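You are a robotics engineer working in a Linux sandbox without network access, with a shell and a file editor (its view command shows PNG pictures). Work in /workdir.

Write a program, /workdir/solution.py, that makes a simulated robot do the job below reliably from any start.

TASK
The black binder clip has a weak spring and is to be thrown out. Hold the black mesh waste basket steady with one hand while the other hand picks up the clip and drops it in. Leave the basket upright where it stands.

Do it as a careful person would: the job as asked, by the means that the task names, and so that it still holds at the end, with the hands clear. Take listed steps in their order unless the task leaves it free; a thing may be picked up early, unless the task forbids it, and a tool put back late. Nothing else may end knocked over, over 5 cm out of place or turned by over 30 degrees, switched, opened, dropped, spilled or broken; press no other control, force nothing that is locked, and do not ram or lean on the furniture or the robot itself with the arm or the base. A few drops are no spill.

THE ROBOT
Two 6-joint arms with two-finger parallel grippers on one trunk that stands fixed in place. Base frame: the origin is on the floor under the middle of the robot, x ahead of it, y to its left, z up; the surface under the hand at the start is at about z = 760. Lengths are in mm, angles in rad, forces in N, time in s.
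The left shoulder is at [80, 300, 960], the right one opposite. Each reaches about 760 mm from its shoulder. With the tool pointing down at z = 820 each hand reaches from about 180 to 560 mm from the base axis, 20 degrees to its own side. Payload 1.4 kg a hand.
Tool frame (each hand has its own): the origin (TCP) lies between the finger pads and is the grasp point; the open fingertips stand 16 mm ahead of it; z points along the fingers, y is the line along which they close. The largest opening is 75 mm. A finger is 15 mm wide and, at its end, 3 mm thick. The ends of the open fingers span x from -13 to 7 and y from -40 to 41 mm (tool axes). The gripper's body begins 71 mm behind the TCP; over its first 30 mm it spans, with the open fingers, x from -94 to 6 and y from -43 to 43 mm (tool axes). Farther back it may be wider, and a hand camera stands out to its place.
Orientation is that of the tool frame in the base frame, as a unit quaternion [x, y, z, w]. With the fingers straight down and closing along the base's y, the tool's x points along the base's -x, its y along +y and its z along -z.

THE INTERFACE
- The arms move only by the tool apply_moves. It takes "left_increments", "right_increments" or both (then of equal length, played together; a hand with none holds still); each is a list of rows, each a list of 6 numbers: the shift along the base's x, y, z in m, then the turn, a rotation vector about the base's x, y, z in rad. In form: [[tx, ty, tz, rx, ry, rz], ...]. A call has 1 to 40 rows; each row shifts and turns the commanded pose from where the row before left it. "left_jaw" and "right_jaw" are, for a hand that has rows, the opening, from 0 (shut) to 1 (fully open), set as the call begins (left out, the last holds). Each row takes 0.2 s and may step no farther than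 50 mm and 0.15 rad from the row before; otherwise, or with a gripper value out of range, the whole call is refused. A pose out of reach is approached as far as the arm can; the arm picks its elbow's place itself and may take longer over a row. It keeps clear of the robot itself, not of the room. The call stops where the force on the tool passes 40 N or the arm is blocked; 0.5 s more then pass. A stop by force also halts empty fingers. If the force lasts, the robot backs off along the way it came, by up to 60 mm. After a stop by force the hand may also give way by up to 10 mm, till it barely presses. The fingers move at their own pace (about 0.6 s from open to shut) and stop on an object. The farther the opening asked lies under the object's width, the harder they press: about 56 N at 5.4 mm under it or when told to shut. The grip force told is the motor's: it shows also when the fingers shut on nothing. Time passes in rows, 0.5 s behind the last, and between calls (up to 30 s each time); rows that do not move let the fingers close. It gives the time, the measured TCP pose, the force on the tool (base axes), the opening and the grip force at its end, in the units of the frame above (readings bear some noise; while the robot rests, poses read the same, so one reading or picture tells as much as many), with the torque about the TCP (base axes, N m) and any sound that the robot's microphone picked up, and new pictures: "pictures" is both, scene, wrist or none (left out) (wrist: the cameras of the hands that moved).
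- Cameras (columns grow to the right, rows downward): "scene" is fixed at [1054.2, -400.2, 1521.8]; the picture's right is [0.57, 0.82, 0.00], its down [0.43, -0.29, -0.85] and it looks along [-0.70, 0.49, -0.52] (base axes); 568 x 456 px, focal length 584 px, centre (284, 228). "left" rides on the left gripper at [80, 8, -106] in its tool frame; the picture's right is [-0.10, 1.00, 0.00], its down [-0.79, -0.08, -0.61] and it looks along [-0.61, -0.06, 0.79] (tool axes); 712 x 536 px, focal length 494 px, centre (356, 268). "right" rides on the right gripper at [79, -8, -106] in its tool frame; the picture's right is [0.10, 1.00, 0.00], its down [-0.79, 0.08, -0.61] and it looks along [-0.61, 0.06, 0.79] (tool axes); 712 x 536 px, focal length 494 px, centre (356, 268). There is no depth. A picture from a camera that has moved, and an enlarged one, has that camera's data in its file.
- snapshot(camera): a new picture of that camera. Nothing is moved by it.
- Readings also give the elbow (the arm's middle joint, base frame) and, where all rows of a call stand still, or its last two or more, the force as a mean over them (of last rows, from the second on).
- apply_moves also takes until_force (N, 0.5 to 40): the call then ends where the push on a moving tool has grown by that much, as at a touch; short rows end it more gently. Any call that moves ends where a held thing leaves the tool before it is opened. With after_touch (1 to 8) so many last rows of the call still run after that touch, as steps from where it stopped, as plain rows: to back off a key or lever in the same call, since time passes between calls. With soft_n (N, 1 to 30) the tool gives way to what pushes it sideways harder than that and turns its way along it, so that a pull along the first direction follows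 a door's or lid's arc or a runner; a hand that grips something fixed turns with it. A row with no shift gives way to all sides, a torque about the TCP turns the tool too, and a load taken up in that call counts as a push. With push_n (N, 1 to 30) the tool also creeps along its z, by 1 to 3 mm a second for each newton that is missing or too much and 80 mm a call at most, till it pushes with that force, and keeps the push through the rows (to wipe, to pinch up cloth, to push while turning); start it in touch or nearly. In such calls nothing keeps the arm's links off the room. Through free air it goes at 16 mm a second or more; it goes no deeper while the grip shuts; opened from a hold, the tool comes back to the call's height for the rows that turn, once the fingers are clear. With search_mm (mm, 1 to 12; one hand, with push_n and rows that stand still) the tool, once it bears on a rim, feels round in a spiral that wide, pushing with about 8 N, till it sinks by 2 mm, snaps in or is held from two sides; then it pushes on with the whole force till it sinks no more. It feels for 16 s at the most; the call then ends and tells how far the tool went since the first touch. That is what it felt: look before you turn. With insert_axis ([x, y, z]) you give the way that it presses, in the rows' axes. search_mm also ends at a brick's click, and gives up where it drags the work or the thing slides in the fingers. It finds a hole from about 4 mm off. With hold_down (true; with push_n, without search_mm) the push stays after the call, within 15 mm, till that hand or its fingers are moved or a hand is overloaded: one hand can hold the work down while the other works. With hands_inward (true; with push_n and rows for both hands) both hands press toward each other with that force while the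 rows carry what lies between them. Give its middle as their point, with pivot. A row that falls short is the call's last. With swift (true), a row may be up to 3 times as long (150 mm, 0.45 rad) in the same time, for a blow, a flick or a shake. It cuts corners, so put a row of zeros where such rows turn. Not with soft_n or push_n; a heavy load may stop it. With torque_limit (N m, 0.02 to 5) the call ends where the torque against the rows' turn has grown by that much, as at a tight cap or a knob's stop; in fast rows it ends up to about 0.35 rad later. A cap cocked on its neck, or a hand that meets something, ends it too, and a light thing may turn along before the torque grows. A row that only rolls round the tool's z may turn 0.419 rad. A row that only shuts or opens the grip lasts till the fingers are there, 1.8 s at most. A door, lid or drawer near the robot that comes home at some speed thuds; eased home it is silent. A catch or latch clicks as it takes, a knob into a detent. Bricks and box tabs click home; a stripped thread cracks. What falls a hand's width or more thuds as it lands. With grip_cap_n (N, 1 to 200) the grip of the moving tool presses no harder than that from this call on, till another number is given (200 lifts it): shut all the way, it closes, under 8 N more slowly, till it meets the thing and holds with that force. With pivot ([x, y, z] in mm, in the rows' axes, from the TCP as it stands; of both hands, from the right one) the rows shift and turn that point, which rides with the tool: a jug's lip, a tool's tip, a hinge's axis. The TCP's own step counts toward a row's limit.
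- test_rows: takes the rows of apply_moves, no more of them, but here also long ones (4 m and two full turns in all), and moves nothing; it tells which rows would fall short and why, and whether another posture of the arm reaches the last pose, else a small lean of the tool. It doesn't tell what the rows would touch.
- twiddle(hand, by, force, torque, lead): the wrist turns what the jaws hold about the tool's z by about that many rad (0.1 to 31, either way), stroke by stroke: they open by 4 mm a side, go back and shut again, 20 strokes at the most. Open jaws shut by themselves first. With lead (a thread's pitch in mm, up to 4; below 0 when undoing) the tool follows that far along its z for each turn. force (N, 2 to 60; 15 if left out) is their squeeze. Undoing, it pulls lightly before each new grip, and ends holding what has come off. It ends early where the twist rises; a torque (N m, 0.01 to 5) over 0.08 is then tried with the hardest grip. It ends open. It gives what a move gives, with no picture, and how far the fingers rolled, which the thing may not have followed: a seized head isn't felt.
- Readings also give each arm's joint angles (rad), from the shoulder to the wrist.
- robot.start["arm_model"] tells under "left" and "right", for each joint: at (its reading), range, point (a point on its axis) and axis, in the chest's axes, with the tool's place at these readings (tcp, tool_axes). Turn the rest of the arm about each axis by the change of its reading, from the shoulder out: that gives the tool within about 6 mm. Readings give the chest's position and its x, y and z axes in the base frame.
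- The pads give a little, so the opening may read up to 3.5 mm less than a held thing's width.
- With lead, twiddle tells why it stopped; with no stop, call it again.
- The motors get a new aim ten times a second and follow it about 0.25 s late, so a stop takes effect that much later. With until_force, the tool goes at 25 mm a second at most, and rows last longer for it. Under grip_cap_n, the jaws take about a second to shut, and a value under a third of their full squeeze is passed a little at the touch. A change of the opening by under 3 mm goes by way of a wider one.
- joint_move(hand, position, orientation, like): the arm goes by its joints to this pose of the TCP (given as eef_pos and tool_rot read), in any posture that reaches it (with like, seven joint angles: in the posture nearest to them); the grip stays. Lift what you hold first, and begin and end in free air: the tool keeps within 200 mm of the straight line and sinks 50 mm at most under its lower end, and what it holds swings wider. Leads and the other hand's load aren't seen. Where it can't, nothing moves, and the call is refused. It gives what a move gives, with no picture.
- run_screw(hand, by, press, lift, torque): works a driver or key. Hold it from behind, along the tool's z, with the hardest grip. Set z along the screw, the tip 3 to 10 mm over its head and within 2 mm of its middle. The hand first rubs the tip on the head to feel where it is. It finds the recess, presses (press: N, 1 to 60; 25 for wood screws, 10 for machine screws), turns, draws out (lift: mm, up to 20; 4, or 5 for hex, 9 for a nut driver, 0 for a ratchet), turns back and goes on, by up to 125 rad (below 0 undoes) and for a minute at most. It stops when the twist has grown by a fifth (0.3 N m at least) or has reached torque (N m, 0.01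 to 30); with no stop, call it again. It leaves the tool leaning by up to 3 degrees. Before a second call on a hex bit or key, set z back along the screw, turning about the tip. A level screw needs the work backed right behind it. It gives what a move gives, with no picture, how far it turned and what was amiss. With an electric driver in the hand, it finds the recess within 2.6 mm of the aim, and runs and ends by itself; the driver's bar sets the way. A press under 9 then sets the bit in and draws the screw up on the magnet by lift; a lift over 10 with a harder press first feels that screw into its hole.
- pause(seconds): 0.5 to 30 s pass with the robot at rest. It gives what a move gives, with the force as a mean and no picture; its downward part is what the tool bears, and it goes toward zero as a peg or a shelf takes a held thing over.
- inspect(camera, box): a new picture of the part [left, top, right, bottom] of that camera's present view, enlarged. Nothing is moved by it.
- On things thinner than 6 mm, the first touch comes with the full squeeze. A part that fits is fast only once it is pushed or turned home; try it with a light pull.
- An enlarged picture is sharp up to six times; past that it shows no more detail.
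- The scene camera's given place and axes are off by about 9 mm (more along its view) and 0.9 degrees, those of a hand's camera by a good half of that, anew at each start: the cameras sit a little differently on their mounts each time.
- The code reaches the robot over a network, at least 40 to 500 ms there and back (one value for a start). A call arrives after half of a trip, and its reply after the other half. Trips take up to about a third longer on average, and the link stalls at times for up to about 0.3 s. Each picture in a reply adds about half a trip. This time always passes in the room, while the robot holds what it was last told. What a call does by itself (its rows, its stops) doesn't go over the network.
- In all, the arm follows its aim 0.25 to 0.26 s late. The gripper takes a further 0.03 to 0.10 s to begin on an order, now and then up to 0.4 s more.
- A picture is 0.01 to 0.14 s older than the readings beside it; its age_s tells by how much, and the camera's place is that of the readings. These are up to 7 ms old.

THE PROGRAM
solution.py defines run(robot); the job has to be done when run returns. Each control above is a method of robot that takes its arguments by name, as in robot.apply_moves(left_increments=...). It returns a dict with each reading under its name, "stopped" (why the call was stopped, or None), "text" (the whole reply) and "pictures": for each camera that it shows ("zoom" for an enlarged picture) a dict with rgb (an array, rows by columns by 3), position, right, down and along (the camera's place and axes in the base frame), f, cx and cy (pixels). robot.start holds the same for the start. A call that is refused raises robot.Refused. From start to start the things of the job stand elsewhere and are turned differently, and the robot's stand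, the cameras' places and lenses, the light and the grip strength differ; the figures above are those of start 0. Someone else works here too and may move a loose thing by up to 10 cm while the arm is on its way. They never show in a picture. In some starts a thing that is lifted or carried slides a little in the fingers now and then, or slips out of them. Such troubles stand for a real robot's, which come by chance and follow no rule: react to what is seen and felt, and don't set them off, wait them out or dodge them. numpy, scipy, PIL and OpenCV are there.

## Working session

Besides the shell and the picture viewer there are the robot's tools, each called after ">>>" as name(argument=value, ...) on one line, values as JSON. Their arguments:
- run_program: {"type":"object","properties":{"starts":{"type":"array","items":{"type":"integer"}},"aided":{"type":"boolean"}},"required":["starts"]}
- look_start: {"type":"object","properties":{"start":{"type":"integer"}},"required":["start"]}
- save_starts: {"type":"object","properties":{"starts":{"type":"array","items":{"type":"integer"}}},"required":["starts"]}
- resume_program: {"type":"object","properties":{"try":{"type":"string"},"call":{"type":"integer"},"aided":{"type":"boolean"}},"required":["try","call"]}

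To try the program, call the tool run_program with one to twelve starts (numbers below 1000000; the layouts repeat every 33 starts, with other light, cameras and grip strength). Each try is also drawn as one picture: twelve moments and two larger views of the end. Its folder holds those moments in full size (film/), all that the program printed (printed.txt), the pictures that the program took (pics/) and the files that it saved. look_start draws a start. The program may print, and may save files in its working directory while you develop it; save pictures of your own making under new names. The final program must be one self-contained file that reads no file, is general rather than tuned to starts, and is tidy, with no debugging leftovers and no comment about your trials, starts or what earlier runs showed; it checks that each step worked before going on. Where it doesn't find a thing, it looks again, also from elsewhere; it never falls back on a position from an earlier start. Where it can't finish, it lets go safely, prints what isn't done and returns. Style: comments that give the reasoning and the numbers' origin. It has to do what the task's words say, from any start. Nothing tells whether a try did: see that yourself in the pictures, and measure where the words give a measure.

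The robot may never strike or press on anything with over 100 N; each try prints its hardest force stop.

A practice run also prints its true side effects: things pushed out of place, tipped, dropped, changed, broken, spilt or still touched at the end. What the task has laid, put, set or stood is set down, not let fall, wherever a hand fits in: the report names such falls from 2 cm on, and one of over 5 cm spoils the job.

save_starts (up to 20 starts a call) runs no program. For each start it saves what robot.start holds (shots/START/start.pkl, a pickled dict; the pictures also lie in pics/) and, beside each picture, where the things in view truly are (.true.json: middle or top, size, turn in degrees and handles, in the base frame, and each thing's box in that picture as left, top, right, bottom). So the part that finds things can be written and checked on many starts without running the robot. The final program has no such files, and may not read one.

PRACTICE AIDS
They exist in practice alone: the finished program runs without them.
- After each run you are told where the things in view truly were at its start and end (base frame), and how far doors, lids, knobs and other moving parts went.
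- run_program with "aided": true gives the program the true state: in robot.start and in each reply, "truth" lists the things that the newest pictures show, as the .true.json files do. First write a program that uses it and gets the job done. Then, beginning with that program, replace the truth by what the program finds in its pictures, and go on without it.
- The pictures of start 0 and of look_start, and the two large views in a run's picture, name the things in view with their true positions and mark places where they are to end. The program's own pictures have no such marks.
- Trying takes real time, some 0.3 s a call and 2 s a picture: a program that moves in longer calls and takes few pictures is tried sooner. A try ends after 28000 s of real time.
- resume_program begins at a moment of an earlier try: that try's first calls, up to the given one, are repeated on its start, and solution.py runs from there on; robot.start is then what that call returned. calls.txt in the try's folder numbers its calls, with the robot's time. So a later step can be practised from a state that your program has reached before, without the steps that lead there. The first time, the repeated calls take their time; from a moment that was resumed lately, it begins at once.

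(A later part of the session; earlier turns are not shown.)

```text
truly, at the end (base frame, mm): waste paper basket middle [465.0, -213.0, 908.0], turned -135.0 degrees; binder clip middle [485.0, -211.0, 775.0], turned -147.0 degrees; tempo dial middle [702.0, -474.0, 991.0], turned to 135.0 degrees (shut 0.0, open 270.0); drum pad eight middle [745.0, -507.0, 1013.0], slid to -0.0 (shut 0.0, open 1.0); drum click button middle [777.0, -357.0, 967.0], slid to -0.0 (shut 0.0, open 1.0); drum pad seven middle [772.0, -478.0, 1013.0], slid to -0.0 (shut 0.0, open 1.0); drum solo button middle [791.0, -370.0, 979.0], slid to -0.0 (shut 0.0, open 1.0); drum pad six middle [799.0, -449.0, 1013.0], slid to -0.0 (shut 0.0, open 1.0); drum undo button middle [798.0, -334.0, 967.0], slid to -0.0 (shut 0.0, open 1.0); drum bass button middle [806.0, -383.0, 990.0], slid to -0.0 (shut 0.0, open 1.0); mouse mat middle [511.0, -145.0, 761.0], turned -137.0 degrees; drum pad fifteen middle [796.0, -500.0, 1032.0], slid to -0.0 (shut 0.0, open 1.0); drum kit button middle [812.0, -347.0, 979.0], slid to -0.0 (shut 0.0, open 1.0); computer mouse middle [573.0, -74.0, 784.0], turned -122.0 degrees; foam wedge middle [767.0, -448.0, 963.0], turned -133.0 degrees; right mouse button middle [595.0, -108.0, 788.0], slid to -0.0 (shut 0.0, open 1.0)
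truly, parts that move: console power button slides from 0 (shut) to 1 (open) mm: -0 at the start, -0 to -0 on the way, -0 at the end; track nine pan knob turns from 0 (shut) to 270 (open) degrees: 135 at the start, 135 to 135 on the way, 135 at the end; track six pan knob turns from 0 (shut) to 270 (open) degrees: 135 at the start, 135 to 135 on the way, 135 at the end; top c piano key turns from 0 (shut) to 3 (open) degrees: -0 at the start, -0 to -0 on the way, -0 at the end; track eight pan knob turns from 0 (shut) to 270 (open) degrees: 135 at the start, 135 to 135 on the way, 135 at the end; track three pan knob turns from 0 (shut) to 270 (open) degrees: 135 at the start, 135 to 135 on the way, 135 at the end; track five pan knob turns from 0 (shut) to 270 (open) degrees: 135 at the start, 135 to 135 on the way, 135 at the end; high b piano key turns from 0 (shut) to 3 (open) degrees: -0 at the start, -0 to -0 on the way, -0 at the end
The clip is in the basket.

start 2034: the program ran to its end; ended at 79 s after 33 calls; force stops 0; side effects: none; picture: runs/023_start2034/film.png
truly, at the start (base frame, mm): waste paper basket middle [474.0, -134.0, 908.0], turned -135.0 degrees; binder clip middle [552.0, 141.0, 771.0], turned -135.0 degrees; track nine pan knob middle [598.0, 452.0, 678.0], turned to 135.0 degrees (shut 0.0, open 270.0); mouse mat middle [520.0, -66.0, 761.0], turned -137.0 degrees; track eight pan knob middle [620.0, 474.0, 678.0], turned to 135.0 degrees (shut 0.0, open 270.0); top c piano key middle [533.0, 530.0, 645.0], turned to -0.0 degrees (shut 0.0, open 3.0); computer mouse middle [581.0, 5.0, 784.0], turned -122.0 degrees; high a sharp piano key middle [575.0, 531.0, 652.0], turned to -0.0 degrees (shut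 0.0, open 3.0); high b piano key middle [542.0, 551.0, 645.0], turned to -0.0 degrees (shut 0.0, open 3.0); track seven pan knob middle [643.0, 495.0, 678.0], turned to 135.0 degrees (shut 0.0, open 270.0); left mouse button middle [618.0, -6.0, 788.0], slid to -0.0 (shut 0.0, open 1.0); mouse wheel middle [611.0, -17.0, 789.0], turned to 0.0 degrees (shut 0.0, open 360.0); high a piano key middle [560.0, 567.0, 645.0], turned to -0.0 degrees (shut 0.0, open 3.0); high g sharp piano key middle [594.0, 549.0, 652.0], turned to -0.0 degrees (shut 0.0, open 3.0); right mouse button middle [604.0, -28.0, 788.0], slid to -0.0 (shut 0.0, open 1.0); volume fader middle [672.0, 520.0, 676.0], slid to 9.0 (shut 0.0, open 40.0)
truly, at the end (base frame, mm): waste paper basket middle [481.0, -128.0, 908.0], turned -140.0 degrees; binder clip middle [473.0, -142.0, 775.0], turned -149.0 degrees; tempo dial middle [702.0, -403.0, 991.0], turned to 135.0 degrees (shut 0.0, open 270.0); drum pad eight middle [745.0, -437.0, 1013.0], slid to -0.0 (shut 0.0, open 1.0); drum click button middle [777.0, -286.0, 967.0], slid to -0.0 (shut 0.0, open 1.0); drum pad seven middle [772.0, -407.0, 1013.0], slid to -0.0 (shut 0.0, open 1.0); drum solo button middle [791.0, -300.0, 979.0], slid to -0.0 (shut 0.0, open 1.0); drum undo button middle [798.0, -264.0, 967.0], slid to -0.0 (shut 0.0, open 1.0); drum bass button middle [806.0, -313.0, 990.0], slid to -0.0 (shut 0.0, open 1.0); drum pad sixteen middle [768.0, -458.0, 1032.0], slid to -0.0 (shut 0.0, open 1.0); drum pad six middle [799.0, -378.0, 1013.0], slid to -0.0 (shut 0.0, open 1.0); drum kit button middle [812.0, -277.0, 979.0], slid to -0.0 (shut 0.0, open 1.0); drum pad fifteen middle [796.0, -429.0, 1032.0], slid to -0.0 (shut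 0.0, open 1.0); mouse mat middle [520.0, -66.0, 761.0], turned -137.0 degrees; foam wedge middle [767.0, -378.0, 963.0], turned -133.0 degrees; drum drums button middle [827.0, -290.0, 990.0], slid to -0.0 (shut 0.0, open 1.0)
truly, parts that move: track nine pan knob turns from 0 (shut) to 270 (open) degrees: 135 at the start, 135 to 135 on the way, 135 at the end; track eight pan knob turns from 0 (shut) to 270 (open) degrees: 135 at the start, 135 to 135 on the way, 135 at the end; top c piano key turns from 0 (shut) to 3 (open) degrees: -0 at the start, -0 to -0 on the way, -0 at the end; high a sharp piano key turns from 0 (shut) to 3 (open) degrees: -0 at the start, -0 to -0 on the way, -0 at the end; high b piano key turns from 0 (shut) to 3 (open) degrees: -0 at the start, -0 to -0 on the way, -0 at the end; track seven pan knob turns from 0 (shut) to 270 (open) degrees: 135 at the start, 135 to 135 on the way, 135 at the end; left mouse button slides from 0 (shut) to 1 (open) mm: -0 at the start, -0 to -0 on the way, -0 at the end; mouse wheel turns from 0 (shut) to 360 (open) degrees: 0 at the start, 0 to 0 on the way, 0 at the end
The clip is in the basket.
```

```bash
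cd /workdir && cp solution.py good_023.py && cat > dev/pm.py <<'E'
import sys,glob,cv2,numpy as np
fs=sorted(f for f in glob.glob(f'runs/{sys.argv[1]}/pics/*.png') if ('left' in f or 'zoom' in f) and not f.split('/')[-1].startswith('000'))
C=[]
for f in fs:
    im=cv2.imread(f); im=np.clip((im/255.)**0.7*255,0,255).astype(np.uint8); im=cv2.resize(im,(320,240),interpolation=cv2.INTER_AREA); cv2.putText(im,f.split('/')[-1][:-4],(3,18),0,.6,(0,0,255),2); C.append(im)
n=5; C+=[C[0]*0]*(-len(C)%n)
cv2.imwrite('pm.png',np.vstack([np.hstack(C[i:i+n]) for i in range(0,len(C),n)]))
E
python3 dev/pm.py 023_start2024; awk '{printf "%s:%s%s ", $1,$2,substr($4,1,1)}' runs/023_start2024/calls.txt
```

```text
1:0.1s 2:3.6s 3:7.2i 4:7.6i 5:8.0i 6:12.8a 7:13.5a 8:14.4i 9:20.9a 10:21.0s 11:22.7a 12:25.5a 13:25.6s 14:27.1a 15:30.8a 16:30.9s 17:32.8a 18:40.2a 19:41.6a 20:48.4a 21:49.1a 22:52.4a 23:53.1a 24:55.5a 25:56.2a 26:58.1a 27:60.9a 28:62.1a 29:63.7a 30:64.4a 31:66.7i 32:70.8a 33:71.5a 34:75.7a 35:76.5a 36:79.0a 37:79.7a 38:81.3a 39:84.1a 40:85.2a 41:86.8a 42:87.6a 43:90.5i 44:97.5a 45:98.2a 46:100.8i 47:102.2i 48:110.1a 49:110.8a 50:115.2a 51:116.0a 52:118.3a 53:119.3a 54:120.0a 55:121.7a 56:124.5a 57:125.6a 58:131.6a 59:132.8a 60:134.5a 61:137.1a 62:139.1a 63:141.6a 64:143.7a 65:143.7s 
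```

View /workdir/pm.png

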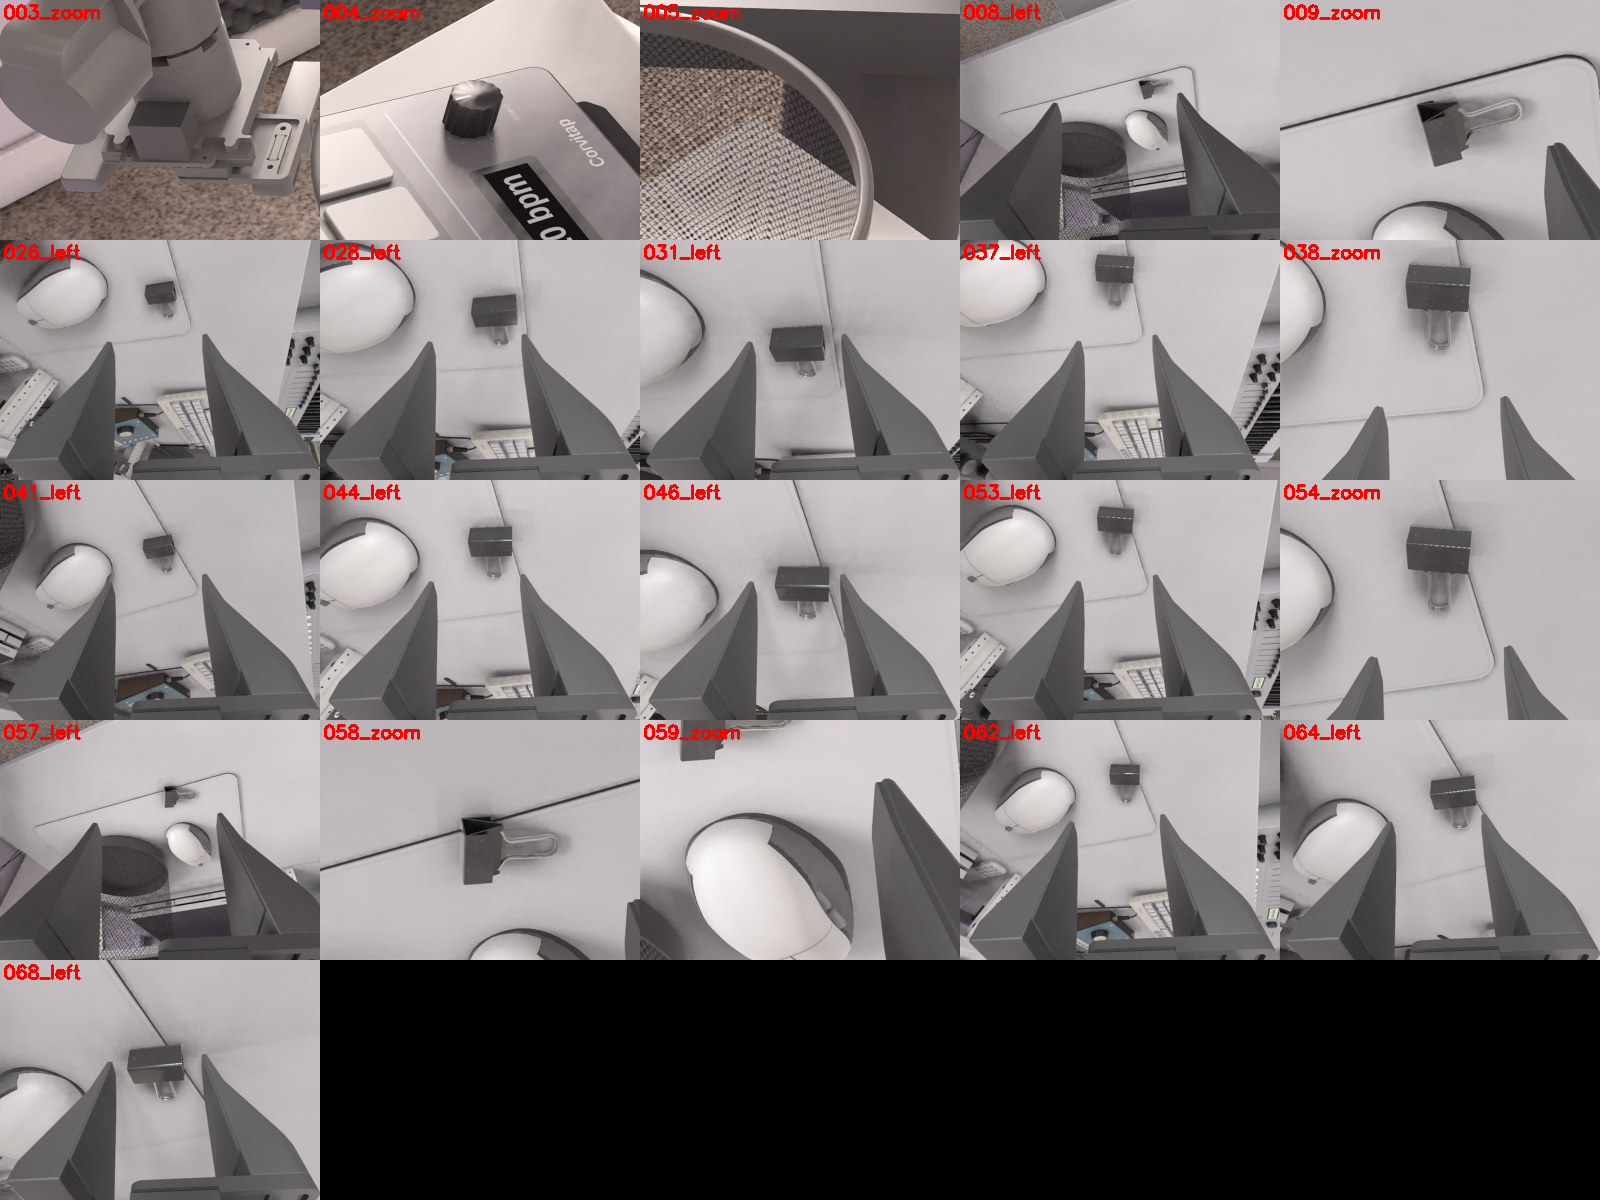

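>>> run_program(starts=[2035,2036,2037,2038,2039,2040,2041,2042,2043,2044,2045])

```text
start 2035: the program ran to its end; ended at 111 s after 45 calls; force stops 0; side effects: none; picture: runs/024_start2035/film.png
truly, at the start (base frame, mm): waste paper basket middle [462.0, -288.0, 908.0], turned -135.0 degrees; binder clip middle [515.0, -37.0, 771.0], turned -29.0 degrees
truly, at the end (base frame, mm): waste paper basket middle [463.0, -286.0, 908.0], turned -134.0 degrees; binder clip middle [475.0, -300.0, 775.0], turned -137.0 degrees; tempo dial middle [737.0, -510.0, 991.0], turned to 135.0 degrees (shut 0.0, open 270.0); mouse mat middle [508.0, -219.0, 761.0], turned -136.0 degrees; drum pad eight middle [780.0, -543.0, 1013.0], slid to -0.0 (shut 0.0, open 1.0); computer mouse middle [569.0, -149.0, 784.0], turned -122.0 degrees; right mouse button middle [592.0, -182.0, 788.0], slid to -0.0 (shut 0.0, open 1.0); left mouse button middle [606.0, -159.0, 788.0], slid to -0.0 (shut 0.0, open 1.0); drum pad seven middle [808.0, -513.0, 1013.0], slid to -0.0 (shut 0.0, open 1.0); drum pad sixteen middle [804.0, -564.0, 1032.0], slid to -0.0 (shut 0.0, open 1.0); drum click button middle [812.0, -392.0, 967.0], slid to -0.0 (shut 0.0, open 1.0); drum solo button middle [827.0, -406.0, 979.0], slid to -0.0 (shut 0.0, open 1.0); drum pad six middle [835.0, -484.0, 1013.0], slid to -0.0 (shut 0.0, open 1.0)
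truly, parts that move: tempo dial turns from 0 (shut) to 270 (open) degrees: 135 at the start, 135 to 135 on the way, 135 at the end; drum pad eight slides from 0 (shut) to 1 (open) mm: -0 at the start, -0 to -0 on the way, -0 at the end; drum click button slides from 0 (shut) to 1 (open) mm: -0 at the start, -0 to -0 on the way, -0 at the end; drum solo button slides from 0 (shut) to 1 (open) mm: -0 at the start, -0 to -0 on the way, -0 at the end; console power button slides from 0 (shut) to 1 (open) mm: -0 at the start, -0 to -0 on the way, -0 at the end; right mouse button slides from 0 (shut) to 1 (open) mm: -0 at the start, -0 to -0 on the way, -0 at the end; drum undo button slides from 0 (shut) to 1 (open) mm: -0 at the start, -0 to -0 on the way, -0 at the end; drum pad seven slides from 0 (shut) to 1 (open) mm: -0 at the start, -0 to -0 on the way, -0 at the end
The clip is in the basket.

start 2036: the program ran to its end; ended at 83 s after 32 calls; force stops 0; side effects: none; picture: runs/024_start2036/film.png
truly, at the start (base frame, mm): waste paper basket middle [420.0, -151.0, 908.0], turned -135.0 degrees; binder clip middle [498.0, 124.0, 771.0], turned -135.0 degrees; console power button middle [623.0, -407.0, 790.0], slid to -0.0 (shut 0.0, open 1.0); track nine pan knob middle [563.0, 346.0, 678.0], turned to 135.0 degrees (shut 0.0, open 270.0); track six pan knob middle [586.0, 322.0, 678.0], turned to 135.0 degrees (shut 0.0, open 270.0); top c piano key middle [497.0, 424.0, 645.0], turned to -0.0 degrees (shut 0.0, open 3.0); track eight pan knob middle [585.0, 368.0, 678.0], turned to 135.0 degrees (shut 0.0, open 270.0); track three pan knob middle [608.0, 299.0, 678.0], turned to 135.0 degrees (shut 0.0, open 270.0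); high b piano key middle [506.0, 445.0, 645.0], turned to -0.0 degrees (shut 0.0, open 3.0); track five pan knob middle [608.0, 344.0, 678.0], turned to 135.0 degrees (shut 0.0, open 270.0); high a sharp piano key middle [540.0, 425.0, 652.0], turned to -0.0 degrees (shut 0.0, open 3.0); track seven pan knob middle [607.0, 389.0, 678.0], turned to 135.0 degrees (shut 0.0, open 270.0); track two pan knob middle [631.0, 320.0, 678.0], turned to 135.0 degrees (shut 0.0, open 270.0); high a piano key middle [524.0, 461.0, 645.0], turned to -0.0 degrees (shut 0.0, open 3.0); high g sharp piano key middle [559.0, 443.0, 652.0], turned to -0.0 degrees (shut 0.0, open 3.0); track four pan knob middle [630.0, 365.0, 678.0], turned to 135.0 degrees (shut 0.0, open 270.0)
truly, at the end (base frame, mm): waste paper basket middle [433.0, -148.0, 908.0], turned -142.0 degrees; binder clip middle [436.0, -156.0, 775.0], turned -140.0 degrees; tempo dial middle [667.0, -510.0, 991.0], turned to 135.0 degrees (shut 0.0, open 270.0); mouse mat middle [466.0, -83.0, 761.0], turned -137.0 degrees; drum pad eight middle [710.0, -543.0, 1013.0], slid to -0.0 (shut 0.0, open 1.0); right mouse button middle [550.0, -45.0, 788.0], slid to -0.0 (shut 0.0, open 1.0); computer mouse middle [527.0, -12.0, 784.0], turned -122.0 degrees; left mouse button middle [565.0, -23.0, 788.0], slid to -0.0 (shut 0.0, open 1.0); drum pad seven middle [737.0, -513.0, 1013.0], slid to -0.0 (shut 0.0, open 1.0); drum click button middle [742.0, -392.0, 967.0], slid to -0.0 (shut 0.0, open 1.0); console power button middle [623.0, -407.0, 790.0], slid to -0.0 (shut 0.0, open 1.0); drum solo button middle [756.0, -406.0, 979.0], slid to -0.0 (shut 0.0, open 1.0); drum pad sixteen middle [733.0, -564.0, 1032.0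], slid to -0.0 (shut 0.0, open 1.0); drum pad six middle [764.0, -484.0, 1013.0], slid to -0.0 (shut 0.0, open 1.0); drum undo button middle [763.0, -370.0, 967.0], slid to -0.0 (shut 0.0, open 1.0); drum bass button middle [770.0, -419.0, 990.0], slid to -0.0 (shut 0.0, open 1.0)
truly, parts that move: console power button slides from 0 (shut) to 1 (open) mm: -0 at the start, -0 to -0 on the way, -0 at the end; track nine pan knob turns from 0 (shut) to 270 (open) degrees: 135 at the start, 135 to 135 on the way, 135 at the end; track six pan knob turns from 0 (shut) to 270 (open) degrees: 135 at the start, 135 to 135 on the way, 135 at the end; top c piano key turns from 0 (shut) to 3 (open) degrees: -0 at the start, -0 to -0 on the way, -0 at the end; track eight pan knob turns from 0 (shut) to 270 (open) degrees: 135 at the start, 135 to 135 on the way, 135 at the end; track three pan knob turns from 0 (shut) to 270 (open) degrees: 135 at the start, 135 to 135 on the way, 135 at the end; high b piano key turns from 0 (shut) to 3 (open) degrees: -0 at the start, -0 to -0 on the way, -0 at the end; track five pan knob turns from 0 (shut) to 270 (open) degrees: 135 at the start, 135 to 135 on the way, 135 at the end
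The clip is in the basket.

start 2037: the program ran to its end; ended at 102 s after 46 calls; force stops 0; side effects: none; picture: runs/024_start2037/film.png
truly, at the start (base frame, mm): waste paper basket middle [617.0, -62.0, 908.0], turned -135.0 degrees; binder clip middle [695.0, 214.0, 771.0], turned -135.0 degrees; console power button middle [694.0, -336.0, 790.0], slid to -0.0 (shut 0.0, open 1.0); track nine pan knob middle [633.0, 417.0, 678.0], turned to 135.0 degrees (shut 0.0, open 270.0); track six pan knob middle [656.0, 393.0, 678.0], turned to 135.0 degrees (shut 0.0, open 270.0); top c piano key middle [568.0, 494.0, 645.0], turned to -0.0 degrees (shut 0.0, open 3.0); track three pan knob middle [679.0, 369.0, 678.0], turned to 135.0 degrees (shut 0.0, open 270.0); track eight pan knob middle [656.0, 438.0, 678.0], turned to 135.0 degrees (shut 0.0, open 270.0); track five pan knob middle [679.0, 415.0, 678.0], turned to 135.0 degrees (shut 0.0, open 270.0); high b piano key middle [577.0, 515.0, 645.0], turned to -0.0 degrees (shut 0.0, open 3.0); high a sharp piano key middle [611.0, 496.0, 652.0], turned to -0.0 degrees (shut 0.0, open 3.0); track two pan knob middle [701.0, 391.0, 678.0], turned to 135.0 degrees (shut 0.0, open 270.0); tempo dial middle [737.0, -439.0, 991.0], turned to 135.0 degrees (shut 0.0, open 270.0); high a piano key middle [595.0, 532.0, 645.0], turned to -0.0 degrees (shut 0.0, open 3.0); high g sharp piano key middle [629.0, 514.0, 652.0], turned to -0.0 degrees (shut 0.0, open 3.0); track one pan knob middle [724.0, 412.0, 678.0], turned to 135.0 degrees (shut 0.0, open 270.0)
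truly, at the end (base frame, mm): waste paper basket middle [620.0, -56.0, 908.0], turned -138.0 degrees; binder clip middle [641.0, -51.0, 775.0], turned -137.0 degrees; drum click button middle [812.0, -322.0, 967.0], slid to -0.0 (shut 0.0, open 1.0); drum undo button middle [833.0, -299.0, 967.0], slid to -0.0 (shut 0.0, open 1.0); tempo dial middle [737.0, -439.0, 991.0], turned to 135.0 degrees (shut 0.0, open 270.0); drum solo button middle [827.0, -335.0, 979.0], slid to -0.0 (shut 0.0, open 1.0); drum kit button middle [848.0, -312.0, 979.0], slid to -0.0 (shut 0.0, open 1.0); drum erase button middle [854.0, -276.0, 967.0], slid to -0.0 (shut 0.0, open 1.0); drum bass button middle [841.0, -348.0, 990.0], slid to -0.0 (shut 0.0, open 1.0); drum drums button middle [862.0, -325.0, 990.0], slid to -0.0 (shut 0.0, open 1.0); drum hold button middle [869.0, -289.0, 979.0], slid to -0.0 (shut 0.0, open 1.0); drum stop button middle [875.0, -253.0, 967.0], slid to -0.0 (shut 0.0, open 1.0); drum shift button middle [883.0, -303.0, 990.0], slid to -0.0 (shut 0.0, open 1.0); drum pad six middle [835.0, -413.0, 1013.0], slid to -0.0 (shut 0.0, open 1.0); drum pad seven middle [808.0, -443.0, 1013.0], slid to -0.0 (shut 0.0, open 1.0); drum tap button middle [890.0, -267.0, 979.0], slid to -0.0 (shut 0.0, open 1.0)
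truly, parts that move: console power button slides from 0 (shut) to 1 (open) mm: -0 at the start, -0 to -0 on the way, -0 at the end; track nine pan knob turns from 0 (shut) to 270 (open) degrees: 135 at the start, 135 to 135 on the way, 135 at the end; track six pan knob turns from 0 (shut) to 270 (open) degrees: 135 at the start, 135 to 135 on the way, 135 at the end; top c piano key turns from 0 (shut) to 3 (open) degrees: -0 at the start, -0 to -0 on the way, -0 at the end; track three pan knob turns from 0 (shut) to 270 (open) degrees: 135 at the start, 135 to 135 on the way, 135 at the end; track eight pan knob turns from 0 (shut) to 270 (open) degrees: 135 at the start, 135 to 135 on the way, 135 at the end; track five pan knob turns from 0 (shut) to 270 (open) degrees: 135 at the start, 135 to 135 on the way, 135 at the end; high b piano key turns from 0 (shut) to 3 (open) degrees: -0 at the start, -0 to -0 on the way, -0 at the end
The clip is in the basket.

start 2038: the program ran to its end; ended at 151 s after 73 calls; force stops 0; side effects: none; picture: runs/024_start2038/film.png
truly, at the start (base frame, mm): waste paper basket middle [607.0, -197.0, 908.0], turned -135.0 degrees; binder clip middle [631.0, 25.0, 771.0], turned 118.0 degrees; track nine pan knob middle [669.0, 382.0, 678.0], turned to 135.0 degrees (shut 0.0, open 270.0); top c piano key middle [604.0, 459.0, 645.0], turned to -0.0 degrees (shut 0.0, open 3.0); track six pan knob middle [692.0, 358.0, 678.0], turned to 135.0 degrees (shut 0.0, open 270.0); high b piano key middle [612.0, 480.0, 645.0], turned to -0.0 degrees (shut 0.0, open 3.0); track eight pan knob middle [691.0, 403.0, 678.0], turned to 135.0 degrees (shut 0.0, open 270.0); high a sharp piano key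 middle [646.0, 460.0, 652.0], turned to -0.0 degrees (shut 0.0, open 3.0); track three pan knob middle [714.0, 334.0, 678.0], turned to 135.0 degrees (shut 0.0, open 270.0); track five pan knob middle [714.0, 379.0, 678.0], turned to 135.0 degrees (shut 0.0, open 270.0); high a piano key middle [630.0, 497.0, 645.0], turned to -0.0 degrees (shut 0.0, open 3.0); high g sharp piano key middle [665.0, 478.0, 652.0], turned to -0.0 degrees (shut 0.0, open 3.0); track two pan knob middle [737.0, 355.0, 678.0], turned to 135.0 degrees (shut 0.0, open 270.0); mouse mat middle [653.0, -129.0, 761.0], turned -137.0 degrees; high g piano key middle [648.0, 514.0, 645.0], turned to -0.0 degrees (shut 0.0, open 3.0); track four pan knob middle [736.0, 401.0, 678.0], turned to 135.0 degrees (shut 0.0, open 270.0)
truly, at the end (base frame, mm): waste paper basket middle [605.0, -196.0, 908.0], turned -132.0 degrees; binder clip middle [562.0, -148.0, 775.0], turned 70.0 degrees; tempo dial middle [773.0, -474.0, 991.0], turned to 135.0 degrees (shut 0.0, open 270.0); drum pad eight middle [816.0, -507.0, 1013.0], slid to -0.0 (shut 0.0, open 1.0); drum pad seven middle [843.0, -478.0, 1013.0], slid to -0.0 (shut 0.0, open 1.0); drum click button middle [848.0, -357.0, 967.0], slid to -0.0 (shut 0.0, open 1.0); drum solo button middle [862.0, -370.0, 979.0], slid to -0.0 (shut 0.0, open 1.0); drum pad six middle [870.0, -449.0, 1013.0], slid to -0.0 (shut 0.0, open 1.0); drum bass button middle [876.0, -383.0, 990.0], slid to -0.0 (shut 0.0, open 1.0); drum pad sixteen middle [839.0, -529.0, 1032.0], slid to -0.0 (shut 0.0, open 1.0); drum undo button middle [869.0, -334.0, 967.0], slid to -0.0 (shut 0.0, open 1.0); drum pad fifteen middle [866.0, -500.0, 1032.0], slid to -0.0 (shut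 0.0, open 1.0); drum kit button middle [883.0, -347.0, 979.0], slid to -0.0 (shut 0.0, open 1.0); drum pad five middle [897.0, -419.0, 1013.0], slid to -0.0 (shut 0.0, open 1.0); drum drums button middle [897.0, -361.0, 990.0], slid to -0.0 (shut 0.0, open 1.0); drum pad fourteen middle [894.0, -470.0, 1032.0], slid to -0.0 (shut 0.0, open 1.0)
truly, parts that move: track nine pan knob turns from 0 (shut) to 270 (open) degrees: 135 at the start, 135 to 135 on the way, 135 at the end; top c piano key turns from 0 (shut) to 3 (open) degrees: -0 at the start, -0 to -0 on the way, -0 at the end; track six pan knob turns from 0 (shut) to 270 (open) degrees: 135 at the start, 135 to 135 on the way, 135 at the end; high b piano key turns from 0 (shut) to 3 (open) degrees: -0 at the start, -0 to -0 on the way, -0 at the end; track eight pan knob turns from 0 (shut) to 270 (open) degrees: 135 at the start, 135 to 135 on the way, 135 at the end; high a sharp piano key turns from 0 (shut) to 3 (open) degrees: -0 at the start, -0 to -0 on the way, -0 at the end; track three pan knob turns from 0 (shut) to 270 (open) degrees: 135 at the start, 135 to 135 on the way, 135 at the end; track five pan knob turns from 0 (shut) to 270 (open) degrees: 135 at the start, 135 to 135 on the way, 135 at the end
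The clip is in the basket.

start 2039: the program ran to its end; ended at 133 s after 62 calls; force stops 0; side effects: none; picture: runs/024_start2039/film.png
truly, at the start (base frame, mm): waste paper basket middle [648.0, -31.0, 908.0], turned -135.0 degrees; binder clip middle [704.0, 220.0, 771.0], turned 26.0 degrees; track six pan knob middle [656.0, 393.0, 678.0], turned to 135.0 degrees (shut 0.0, open 270.0); top c piano key middle [568.0, 494.0, 645.0], turned to -0.0 degrees (shut 0.0, open 3.0); track three pan knob middle [679.0, 369.0, 678.0], turned to 135.0 degrees (shut 0.0, open 270.0); high b piano key middle [577.0, 515.0, 645.0], turned to -0.0 degrees (shut 0.0, open 3.0); console eject button middle [754.0, -272.0, 790.0], slid to -0.0 (shut 0.0, open 1.0); high a sharp piano key middle [611.0, 496.0, 652.0], turned to -0.0 degrees (shut 0.0, open 3.0); track two pan knob middle [701.0, 391.0, 678.0], turned to 135.0 degrees (shut 0.0, open 270.0); tempo dial middle [737.0, -439.0, 991.0], turned to 135.0 degrees (shut 0.0, open 270.0); high a piano key middle [595.0, 532.0, 645.0], turned to -0.0 degrees (shut 0.0, open 3.0); high g sharp piano key middle [629.0, 514.0, 652.0], turned to -0.0 degrees (shut 0.0, open 3.0); track one pan knob middle [724.0, 412.0, 678.0], turned to 135.0 degrees (shut 0.0, open 270.0); high g piano key middle [613.0, 549.0, 645.0], turned to -0.0 degrees (shut 0.0, open 3.0); high f sharp piano key middle [648.0, 532.0, 652.0], turned to -0.0 degrees (shut 0.0, open 3.0); mouse mat middle [694.0, 37.0, 761.0], turned -137.0 degrees
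truly, at the end (base frame, mm): waste paper basket middle [642.0, -21.0, 908.0], turned -130.0 degrees; binder clip middle [608.0, 34.0, 775.0], turned 38.0 degrees; drum click button middle [812.0, -322.0, 967.0], slid to -0.0 (shut 0.0, open 1.0); drum undo button middle [833.0, -299.0, 967.0], slid to -0.0 (shut 0.0, open 1.0); drum solo button middle [827.0, -335.0, 979.0], slid to -0.0 (shut 0.0, open 1.0); drum erase button middle [854.0, -276.0, 967.0], slid to -0.0 (shut 0.0, open 1.0); drum kit button middle [848.0, -312.0, 979.0], slid to -0.0 (shut 0.0, open 1.0); drum bass button middle [841.0, -348.0, 990.0], slid to -0.0 (shut 0.0, open 1.0); tempo dial middle [737.0, -439.0, 991.0], turned to 135.0 degrees (shut 0.0, open 270.0); drum hold button middle [869.0, -289.0, 979.0], slid to -0.0 (shut 0.0, open 1.0); drum stop button middle [875.0, -253.0, 967.0], slid to -0.0 (shut 0.0, open 1.0); drum drums button middle [862.0, -325.0, 990.0], slid to -0.0 (shut 0.0, open 1.0); drum tap button middle [890.0, -267.0, 979.0], slid to -0.0 (shut 0.0, open 1.0); drum shift button middle [883.0, -303.0, 990.0], slid to -0.0 (shut 0.0, open 1.0); drum record button middle [897.0, -231.0, 967.0], slid to -0.0 (shut 0.0, open 1.0); drum roll button middle [904.0, -280.0, 990.0], slid to -0.0 (shut 0.0, open 1.0)
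truly, parts that move: track six pan knob turns from 0 (shut) to 270 (open) degrees: 135 at the start, 135 to 135 on the way, 135 at the end; top c piano key turns from 0 (shut) to 3 (open) degrees: -0 at the start, -0 to -0 on the way, -0 at the end; track three pan knob turns from 0 (shut) to 270 (open) degrees: 135 at the start, 135 to 135 on the way, 135 at the end; high b piano key turns from 0 (shut) to 3 (open) degrees: -0 at the start, -0 to -0 on the way, -0 at the end; console eject button slides from 0 (shut) to 1 (open) mm: -0 at the start, -0 to -0 on the way, -0 at the end; high a sharp piano key turns from 0 (shut) to 3 (open) degrees: -0 at the start, -0 to -0 on the way, -0 at the end; track two pan knob turns from 0 (shut) to 270 (open) degrees: 135 at the start, 135 to 135 on the way, 135 at the end; tempo dial turns from 0 (shut) to 270 (open) degrees: 135 at the start, 135 to 135 on the way, 135 at the end
The clip is in the basket.

start 2040: the program ran to its end; ended at 73 s after 31 calls; force stops 0; side effects: none; picture: runs/024_start2040/film.png
truly, at the start (base frame, mm): waste paper basket middle [512.0, -96.0, 908.0], turned -135.0 degrees; binder clip middle [590.0, 173.0, 771.0], turned 161.0 degrees; console power button middle [623.0, -336.0, 790.0], slid to -0.0 (shut 0.0, open 1.0); track six pan knob middle [586.0, 393.0, 678.0], turned to 135.0 degrees (shut 0.0, open 270.0); console eject button middle [683.0, -272.0, 790.0], slid to -0.0 (shut 0.0, open 1.0); track three pan knob middle [608.0, 369.0, 678.0], turned to 135.0 degrees (shut 0.0, open 270.0); track eight pan knob middle [585.0, 438.0, 678.0], turned to 135.0 degrees (shut 0.0, open 270.0); tempo dial middle [667.0, -439.0, 991.0], turned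 to 135.0 degrees (shut 0.0, open 270.0); top c piano key middle [497.0, 494.0, 645.0], turned to -0.0 degrees (shut 0.0, open 3.0); track two pan knob middle [631.0, 391.0, 678.0], turned to 135.0 degrees (shut 0.0, open 270.0); track seven pan knob middle [607.0, 460.0, 678.0], turned to 135.0 degrees (shut 0.0, open 270.0); high a sharp piano key middle [540.0, 496.0, 652.0], turned to -0.0 degrees (shut 0.0, open 3.0); mouse mat middle [558.0, -28.0, 761.0], turned -137.0 degrees; high b piano key middle [506.0, 515.0, 645.0], turned to -0.0 degrees (shut 0.0, open 3.0); keyboard right key middle [722.0, 290.0, 778.0], slid to -0.0 (shut 0.0, open 3.0); track one pan knob middle [653.0, 412.0, 678.0], turned to 135.0 degrees (shut 0.0, open 270.0)
truly, at the end (base frame, mm): waste paper basket middle [513.0, -95.0, 908.0], turned -134.0 degrees; binder clip middle [462.0, -65.0, 792.0], turned -141.0 degrees; tempo dial middle [667.0, -439.0, 991.0], turned to 135.0 degrees (shut 0.0, open 270.0); drum click button middle [742.0, -322.0, 967.0], slid to -0.0 (shut 0.0, open 1.0); drum solo button middle [756.0, -335.0, 979.0], slid to -0.0 (shut 0.0, open 1.0); drum undo button middle [763.0, -299.0, 967.0], slid to -0.0 (shut 0.0, open 1.0); drum kit button middle [777.0, -312.0, 979.0], slid to -0.0 (shut 0.0, open 1.0); drum bass button middle [770.0, -348.0, 990.0], slid to -0.0 (shut 0.0, open 1.0); drum erase button middle [784.0, -276.0, 967.0], slid to -0.0 (shut 0.0, open 1.0); drum drums button middle [791.0, -325.0, 990.0], slid to -0.0 (shut 0.0, open 1.0); drum pad seven middle [737.0, -443.0, 1013.0], slid to -0.0 (shut 0.0, open 1.0); drum pad eight middle [710.0, -472.0, 1013.0], slid to -0.0 (shut 0.0, open 1.0); drum hold button middle [798.0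, -289.0, 979.0], slid to -0.0 (shut 0.0, open 1.0); drum pad six middle [764.0, -413.0, 1013.0], slid to -0.0 (shut 0.0, open 1.0); drum stop button middle [805.0, -253.0, 967.0], slid to -0.0 (shut 0.0, open 1.0); drum pad five middle [791.0, -384.0, 1013.0], slid to -0.0 (shut 0.0, open 1.0)
truly, parts that move: console power button slides from 0 (shut) to 1 (open) mm: -0 at the start, -0 to -0 on the way, -0 at the end; track six pan knob turns from 0 (shut) to 270 (open) degrees: 135 at the start, 135 to 135 on the way, 135 at the end; console eject button slides from 0 (shut) to 1 (open) mm: -0 at the start, -0 to -0 on the way, -0 at the end; track three pan knob turns from 0 (shut) to 270 (open) degrees: 135 at the start, 135 to 135 on the way, 135 at the end; track eight pan knob turns from 0 (shut) to 270 (open) degrees: 135 at the start, 135 to 135 on the way, 135 at the end; tempo dial turns from 0 (shut) to 270 (open) degrees: 135 at the start, 135 to 135 on the way, 135 at the end; top c piano key turns from 0 (shut) to 3 (open) degrees: -0 at the start, -0 to -0 on the way, -0 at the end; track two pan knob turns from 0 (shut) to 270 (open) degrees: 135 at the start, 135 to 135 on the way, 135 at the end
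The clip is in the basket.

start 2041: the program ran to its end; ended at 101 s after 48 calls; force stops 0; side effects: none; picture: runs/024_start2041/film.png
truly, at the start (base frame, mm): waste paper basket middle [501.0, -232.0, 908.0], turned -135.0 degrees; binder clip middle [531.0, 8.0, 771.0], turned 130.0 degrees; track nine pan knob middle [563.0, 346.0, 678.0], turned to 135.0 degrees (shut 0.0, open 270.0); track six pan knob middle [586.0, 322.0, 678.0], turned to 135.0 degrees (shut 0.0, open 270.0); top c piano key middle [497.0, 424.0, 645.0], turned to -0.0 degrees (shut 0.0, open 3.0); track eight pan knob middle [585.0, 368.0, 678.0], turned to 135.0 degrees (shut 0.0, open 270.0); track three pan knob middle [608.0, 299.0, 678.0], turned to 135.0 degrees (shut 0.0, open 270.0); track five pan knob middle [608.0, 344.0, 678.0], turned to 135.0 degrees (shut 0.0, open 270.0); high b piano key middle [506.0, 445.0, 645.0], turned to -0.0 degrees (shut 0.0, open 3.0); high a sharp piano key middle [540.0, 425.0, 652.0], turned to -0.0 degrees (shut 0.0, open 3.0); track seven pan knob middle [607.0, 389.0, 678.0], turned to 135.0 degrees (shut 0.0, open 270.0); track two pan knob middle [631.0, 320.0, 678.0], turned to 135.0 degrees (shut 0.0, open 270.0); high a piano key middle [524.0, 461.0, 645.0], turned to -0.0 degrees (shut 0.0, open 3.0); high g sharp piano key middle [559.0, 443.0, 652.0], turned to -0.0 degrees (shut 0.0, open 3.0); track four pan knob middle [630.0, 365.0, 678.0], turned to 135.0 degrees (shut 0.0, open 270.0); track one pan knob middle [653.0, 342.0, 678.0], turned to 135.0 degrees (shut 0.0, open 270.0)
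truly, at the end (base frame, mm): waste paper basket middle [502.0, -233.0, 908.0], turned -136.0 degrees; binder clip middle [491.0, -233.0, 775.0], turned -179.0 degrees; tempo dial middle [667.0, -510.0, 991.0], turned to 135.0 degrees (shut 0.0, open 270.0); drum click button middle [742.0, -392.0, 967.0], slid to -0.0 (shut 0.0, open 1.0); drum pad eight middle [710.0, -543.0, 1013.0], slid to -0.0 (shut 0.0, open 1.0); drum solo button middle [756.0, -406.0, 979.0], slid to -0.0 (shut 0.0, open 1.0); drum pad seven middle [737.0, -513.0, 1013.0], slid to -0.0 (shut 0.0, open 1.0); drum undo button middle [763.0, -370.0, 967.0], slid to -0.0 (shut 0.0, open 1.0); drum bass button middle [770.0, -419.0, 990.0], slid to -0.0 (shut 0.0, open 1.0); drum pad six middle [764.0, -484.0, 1013.0], slid to -0.0 (shut 0.0, open 1.0); drum kit button middle [777.0, -383.0, 979.0], slid to -0.0 (shut 0.0, open 1.0); drum pad sixteen middle [733.0, -564.0, 1032.0], slid to -0.0 (shut 0.0, open 1.0); drum pad fifteen middle [760.0, -535.0, 1032.0], slid to -0.0 (shut 0.0, open 1.0); drum drums button middle [791.0, -396.0, 990.0], slid to -0.0 (shut 0.0, open 1.0); drum erase button middle [784.0, -347.0, 967.0], slid to -0.0 (shut 0.0, open 1.0); drum pad five middle [791.0, -455.0, 1013.0], slid to -0.0 (shut 0.0, open 1.0)
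truly, parts that move: track nine pan knob turns from 0 (shut) to 270 (open) degrees: 135 at the start, 135 to 135 on the way, 135 at the end; track six pan knob turns from 0 (shut) to 270 (open) degrees: 135 at the start, 135 to 135 on the way, 135 at the end; top c piano key turns from 0 (shut) to 3 (open) degrees: -0 at the start, -0 to -0 on the way, -0 at the end; track eight pan knob turns from 0 (shut) to 270 (open) degrees: 135 at the start, 135 to 135 on the way, 135 at the end; track three pan knob turns from 0 (shut) to 270 (open) degrees: 135 at the start, 135 to 135 on the way, 135 at the end; track five pan knob turns from 0 (shut) to 270 (open) degrees: 135 at the start, 135 to 135 on the way, 135 at the end; high b piano key turns from 0 (shut) to 3 (open) degrees: -0 at the start, -0 to -0 on the way, -0 at the end; high a sharp piano key turns from 0 (shut) to 3 (open) degrees: -0 at the start, -0 to -0 on the way, -0 at the end
The clip is in the basket.

start 2042: the program ran to its end; ended at 75 s after 34 calls; force stops 0; side effects: none; picture: runs/024_start2042/film.png
truly, at the start (base frame, mm): waste paper basket middle [508.0, -171.0, 908.0], turned -135.0 degrees; binder clip middle [585.0, 105.0, 771.0], turned -135.0 degrees; console power button middle [623.0, -407.0, 790.0], slid to -0.0 (shut 0.0, open 1.0); track nine pan knob middle [563.0, 346.0, 678.0], turned to 135.0 degrees (shut 0.0, open 270.0); track six pan knob middle [586.0, 322.0, 678.0], turned to 135.0 degrees (shut 0.0, open 270.0); track eight pan knob middle [585.0, 368.0, 678.0], turned to 135.0 degrees (shut 0.0, open 270.0); top c piano key middle [497.0, 424.0, 645.0], turned to -0.0 degrees (shut 0.0, open 3.0); track three pan knob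 middle [608.0, 299.0, 678.0], turned to 135.0 degrees (shut 0.0, open 270.0); track five pan knob middle [608.0, 344.0, 678.0], turned to 135.0 degrees (shut 0.0, open 270.0); high b piano key middle [506.0, 445.0, 645.0], turned to -0.0 degrees (shut 0.0, open 3.0); high a sharp piano key middle [540.0, 425.0, 652.0], turned to -0.0 degrees (shut 0.0, open 3.0); track two pan knob middle [631.0, 320.0, 678.0], turned to 135.0 degrees (shut 0.0, open 270.0); high a piano key middle [524.0, 461.0, 645.0], turned to -0.0 degrees (shut 0.0, open 3.0); high g sharp piano key middle [559.0, 443.0, 652.0], turned to -0.0 degrees (shut 0.0, open 3.0); track four pan knob middle [630.0, 365.0, 678.0], turned to 135.0 degrees (shut 0.0, open 270.0); tempo dial middle [667.0, -510.0, 991.0], turned to 135.0 degrees (shut 0.0, open 270.0)
truly, at the end (base frame, mm): waste paper basket middle [509.0, -170.0, 908.0], turned -134.0 degrees; binder clip middle [480.0, -198.0, 775.0], turned -154.0 degrees; tempo dial middle [667.0, -510.0, 991.0], turned to 135.0 degrees (shut 0.0, open 270.0); drum pad eight middle [710.0, -543.0, 1013.0], slid to -0.0 (shut 0.0, open 1.0); drum pad seven middle [737.0, -513.0, 1013.0], slid to -0.0 (shut 0.0, open 1.0); drum click button middle [742.0, -392.0, 967.0], slid to -0.0 (shut 0.0, open 1.0); drum solo button middle [756.0, -406.0, 979.0], slid to -0.0 (shut 0.0, open 1.0); drum pad sixteen middle [733.0, -564.0, 1032.0], slid to -0.0 (shut 0.0, open 1.0); drum pad six middle [764.0, -484.0, 1013.0], slid to -0.0 (shut 0.0, open 1.0); drum bass button middle [770.0, -419.0, 990.0], slid to -0.0 (shut 0.0, open 1.0); drum pad fifteen middle [760.0, -535.0, 1032.0], slid to -0.0 (shut 0.0, open 1.0); drum undo button middle [763.0, -370.0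, 967.0], slid to -0.0 (shut 0.0, open 1.0); foam wedge middle [731.0, -484.0, 963.0], turned -133.0 degrees; drum kit button middle [777.0, -383.0, 979.0], slid to -0.0 (shut 0.0, open 1.0); drum pad five middle [791.0, -455.0, 1013.0], slid to -0.0 (shut 0.0, open 1.0); drum pad fourteen middle [787.0, -506.0, 1032.0], slid to -0.0 (shut 0.0, open 1.0)
truly, parts that move: console power button slides from 0 (shut) to 1 (open) mm: -0 at the start, -0 to -0 on the way, -0 at the end; track nine pan knob turns from 0 (shut) to 270 (open) degrees: 135 at the start, 135 to 135 on the way, 135 at the end; track six pan knob turns from 0 (shut) to 270 (open) degrees: 135 at the start, 135 to 135 on the way, 135 at the end; track eight pan knob turns from 0 (shut) to 270 (open) degrees: 135 at the start, 135 to 135 on the way, 135 at the end; top c piano key turns from 0 (shut) to 3 (open) degrees: -0 at the start, -0 to -0 on the way, -0 at the end; track three pan knob turns from 0 (shut) to 270 (open) degrees: 135 at the start, 135 to 135 on the way, 135 at the end; track five pan knob turns from 0 (shut) to 270 (open) degrees: 135 at the start, 135 to 135 on the way, 135 at the end; high b piano key turns from 0 (shut) to 3 (open) degrees: -0 at the start, -0 to -0 on the way, -0 at the end
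The clip is in the basket.

start 2043: the program ran to its end; ended at 76 s after 32 calls; force stops 0; side effects: none; picture: runs/024_start2043/film.png
truly, at the start (base frame, mm): waste paper basket middle [426.0, -252.0, 908.0], turned -135.0 degrees; binder clip middle [494.0, 4.0, 771.0], turned 124.0 degrees; tempo dial middle [667.0, -510.0, 991.0], turned to 135.0 degrees (shut 0.0, open 270.0); track nine pan knob middle [563.0, 346.0, 678.0], turned to 135.0 degrees (shut 0.0, open 270.0); mouse mat middle [472.0, -184.0, 761.0], turned -137.0 degrees
truly, at the end (base frame, mm): waste paper basket middle [428.0, -251.0, 908.0], turned -134.0 degrees; binder clip middle [397.0, -228.0, 775.0], turned 35.0 degrees; tempo dial middle [667.0, -510.0, 991.0], turned to 135.0 degrees (shut 0.0, open 270.0); drum pad eight middle [710.0, -543.0, 1013.0], slid to -0.0 (shut 0.0, open 1.0); right studio speaker middle [530.0, -842.0, 1141.0], turned -172.0 degrees; drum pad sixteen middle [733.0, -564.0, 1032.0], slid to -0.0 (shut 0.0, open 1.0); drum pad seven middle [737.0, -513.0, 1013.0], slid to -0.0 (shut 0.0, open 1.0); isolation pad middle [524.0, -837.0, 1000.0], turned -172.0 degrees; drum pad fifteen middle [760.0, -535.0, 1032.0], slid to -0.0 (shut 0.0, open 1.0); mouse mat middle [472.0, -184.0, 761.0], turned -137.0 degrees; drum pad six middle [764.0, -484.0, 1013.0], slid to -0.0 (shut 0.0, open 1.0); foam wedge middle [731.0, -484.0, 963.0], turned -133.0 degrees; drum click button middle [742.0, -392.0, 967.0], slid to -0.0 (shut 0.0, open 1.0); console power button middle [623.0, -407.0, 790.0], slid to -0.0 (shut 0.0, open 1.0); computer mouse middle [534.0, -113.0, 784.0], turned -122.0 degrees; right mouse button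 middle [557.0, -146.0, 788.0], slid to -0.0 (shut 0.0, open 1.0)
truly, parts that move: tempo dial turns from 0 (shut) to 270 (open) degrees: 135 at the start, 135 to 135 on the way, 135 at the end; track nine pan knob turns from 0 (shut) to 270 (open) degrees: 135 at the start, 135 to 135 on the way, 135 at the end; drum pad eight slides from 0 (shut) to 1 (open) mm: -0 at the start, -0 to -0 on the way, -0 at the end; drum click button slides from 0 (shut) to 1 (open) mm: -0 at the start, -0 to -0 on the way, -0 at the end; drum pad seven slides from 0 (shut) to 1 (open) mm: -0 at the start, -0 to -0 on the way, -0 at the end; drum solo button slides from 0 (shut) to 1 (open) mm: -0 at the start, -0 to -0 on the way, -0 at the end; drum pad sixteen slides from 0 (shut) to 1 (open) mm: -0 at the start, -0 to -0 on the way, -0 at the end; drum pad six slides from 0 (shut) to 1 (open) mm: -0 at the start, -0 to -0 on the way, -0 at the end
The clip is in the basket.

start 2044: the program ran to its end; ended at 71 s after 32 calls; force stops 0; side effects: none; picture: runs/024_start2044/film.png
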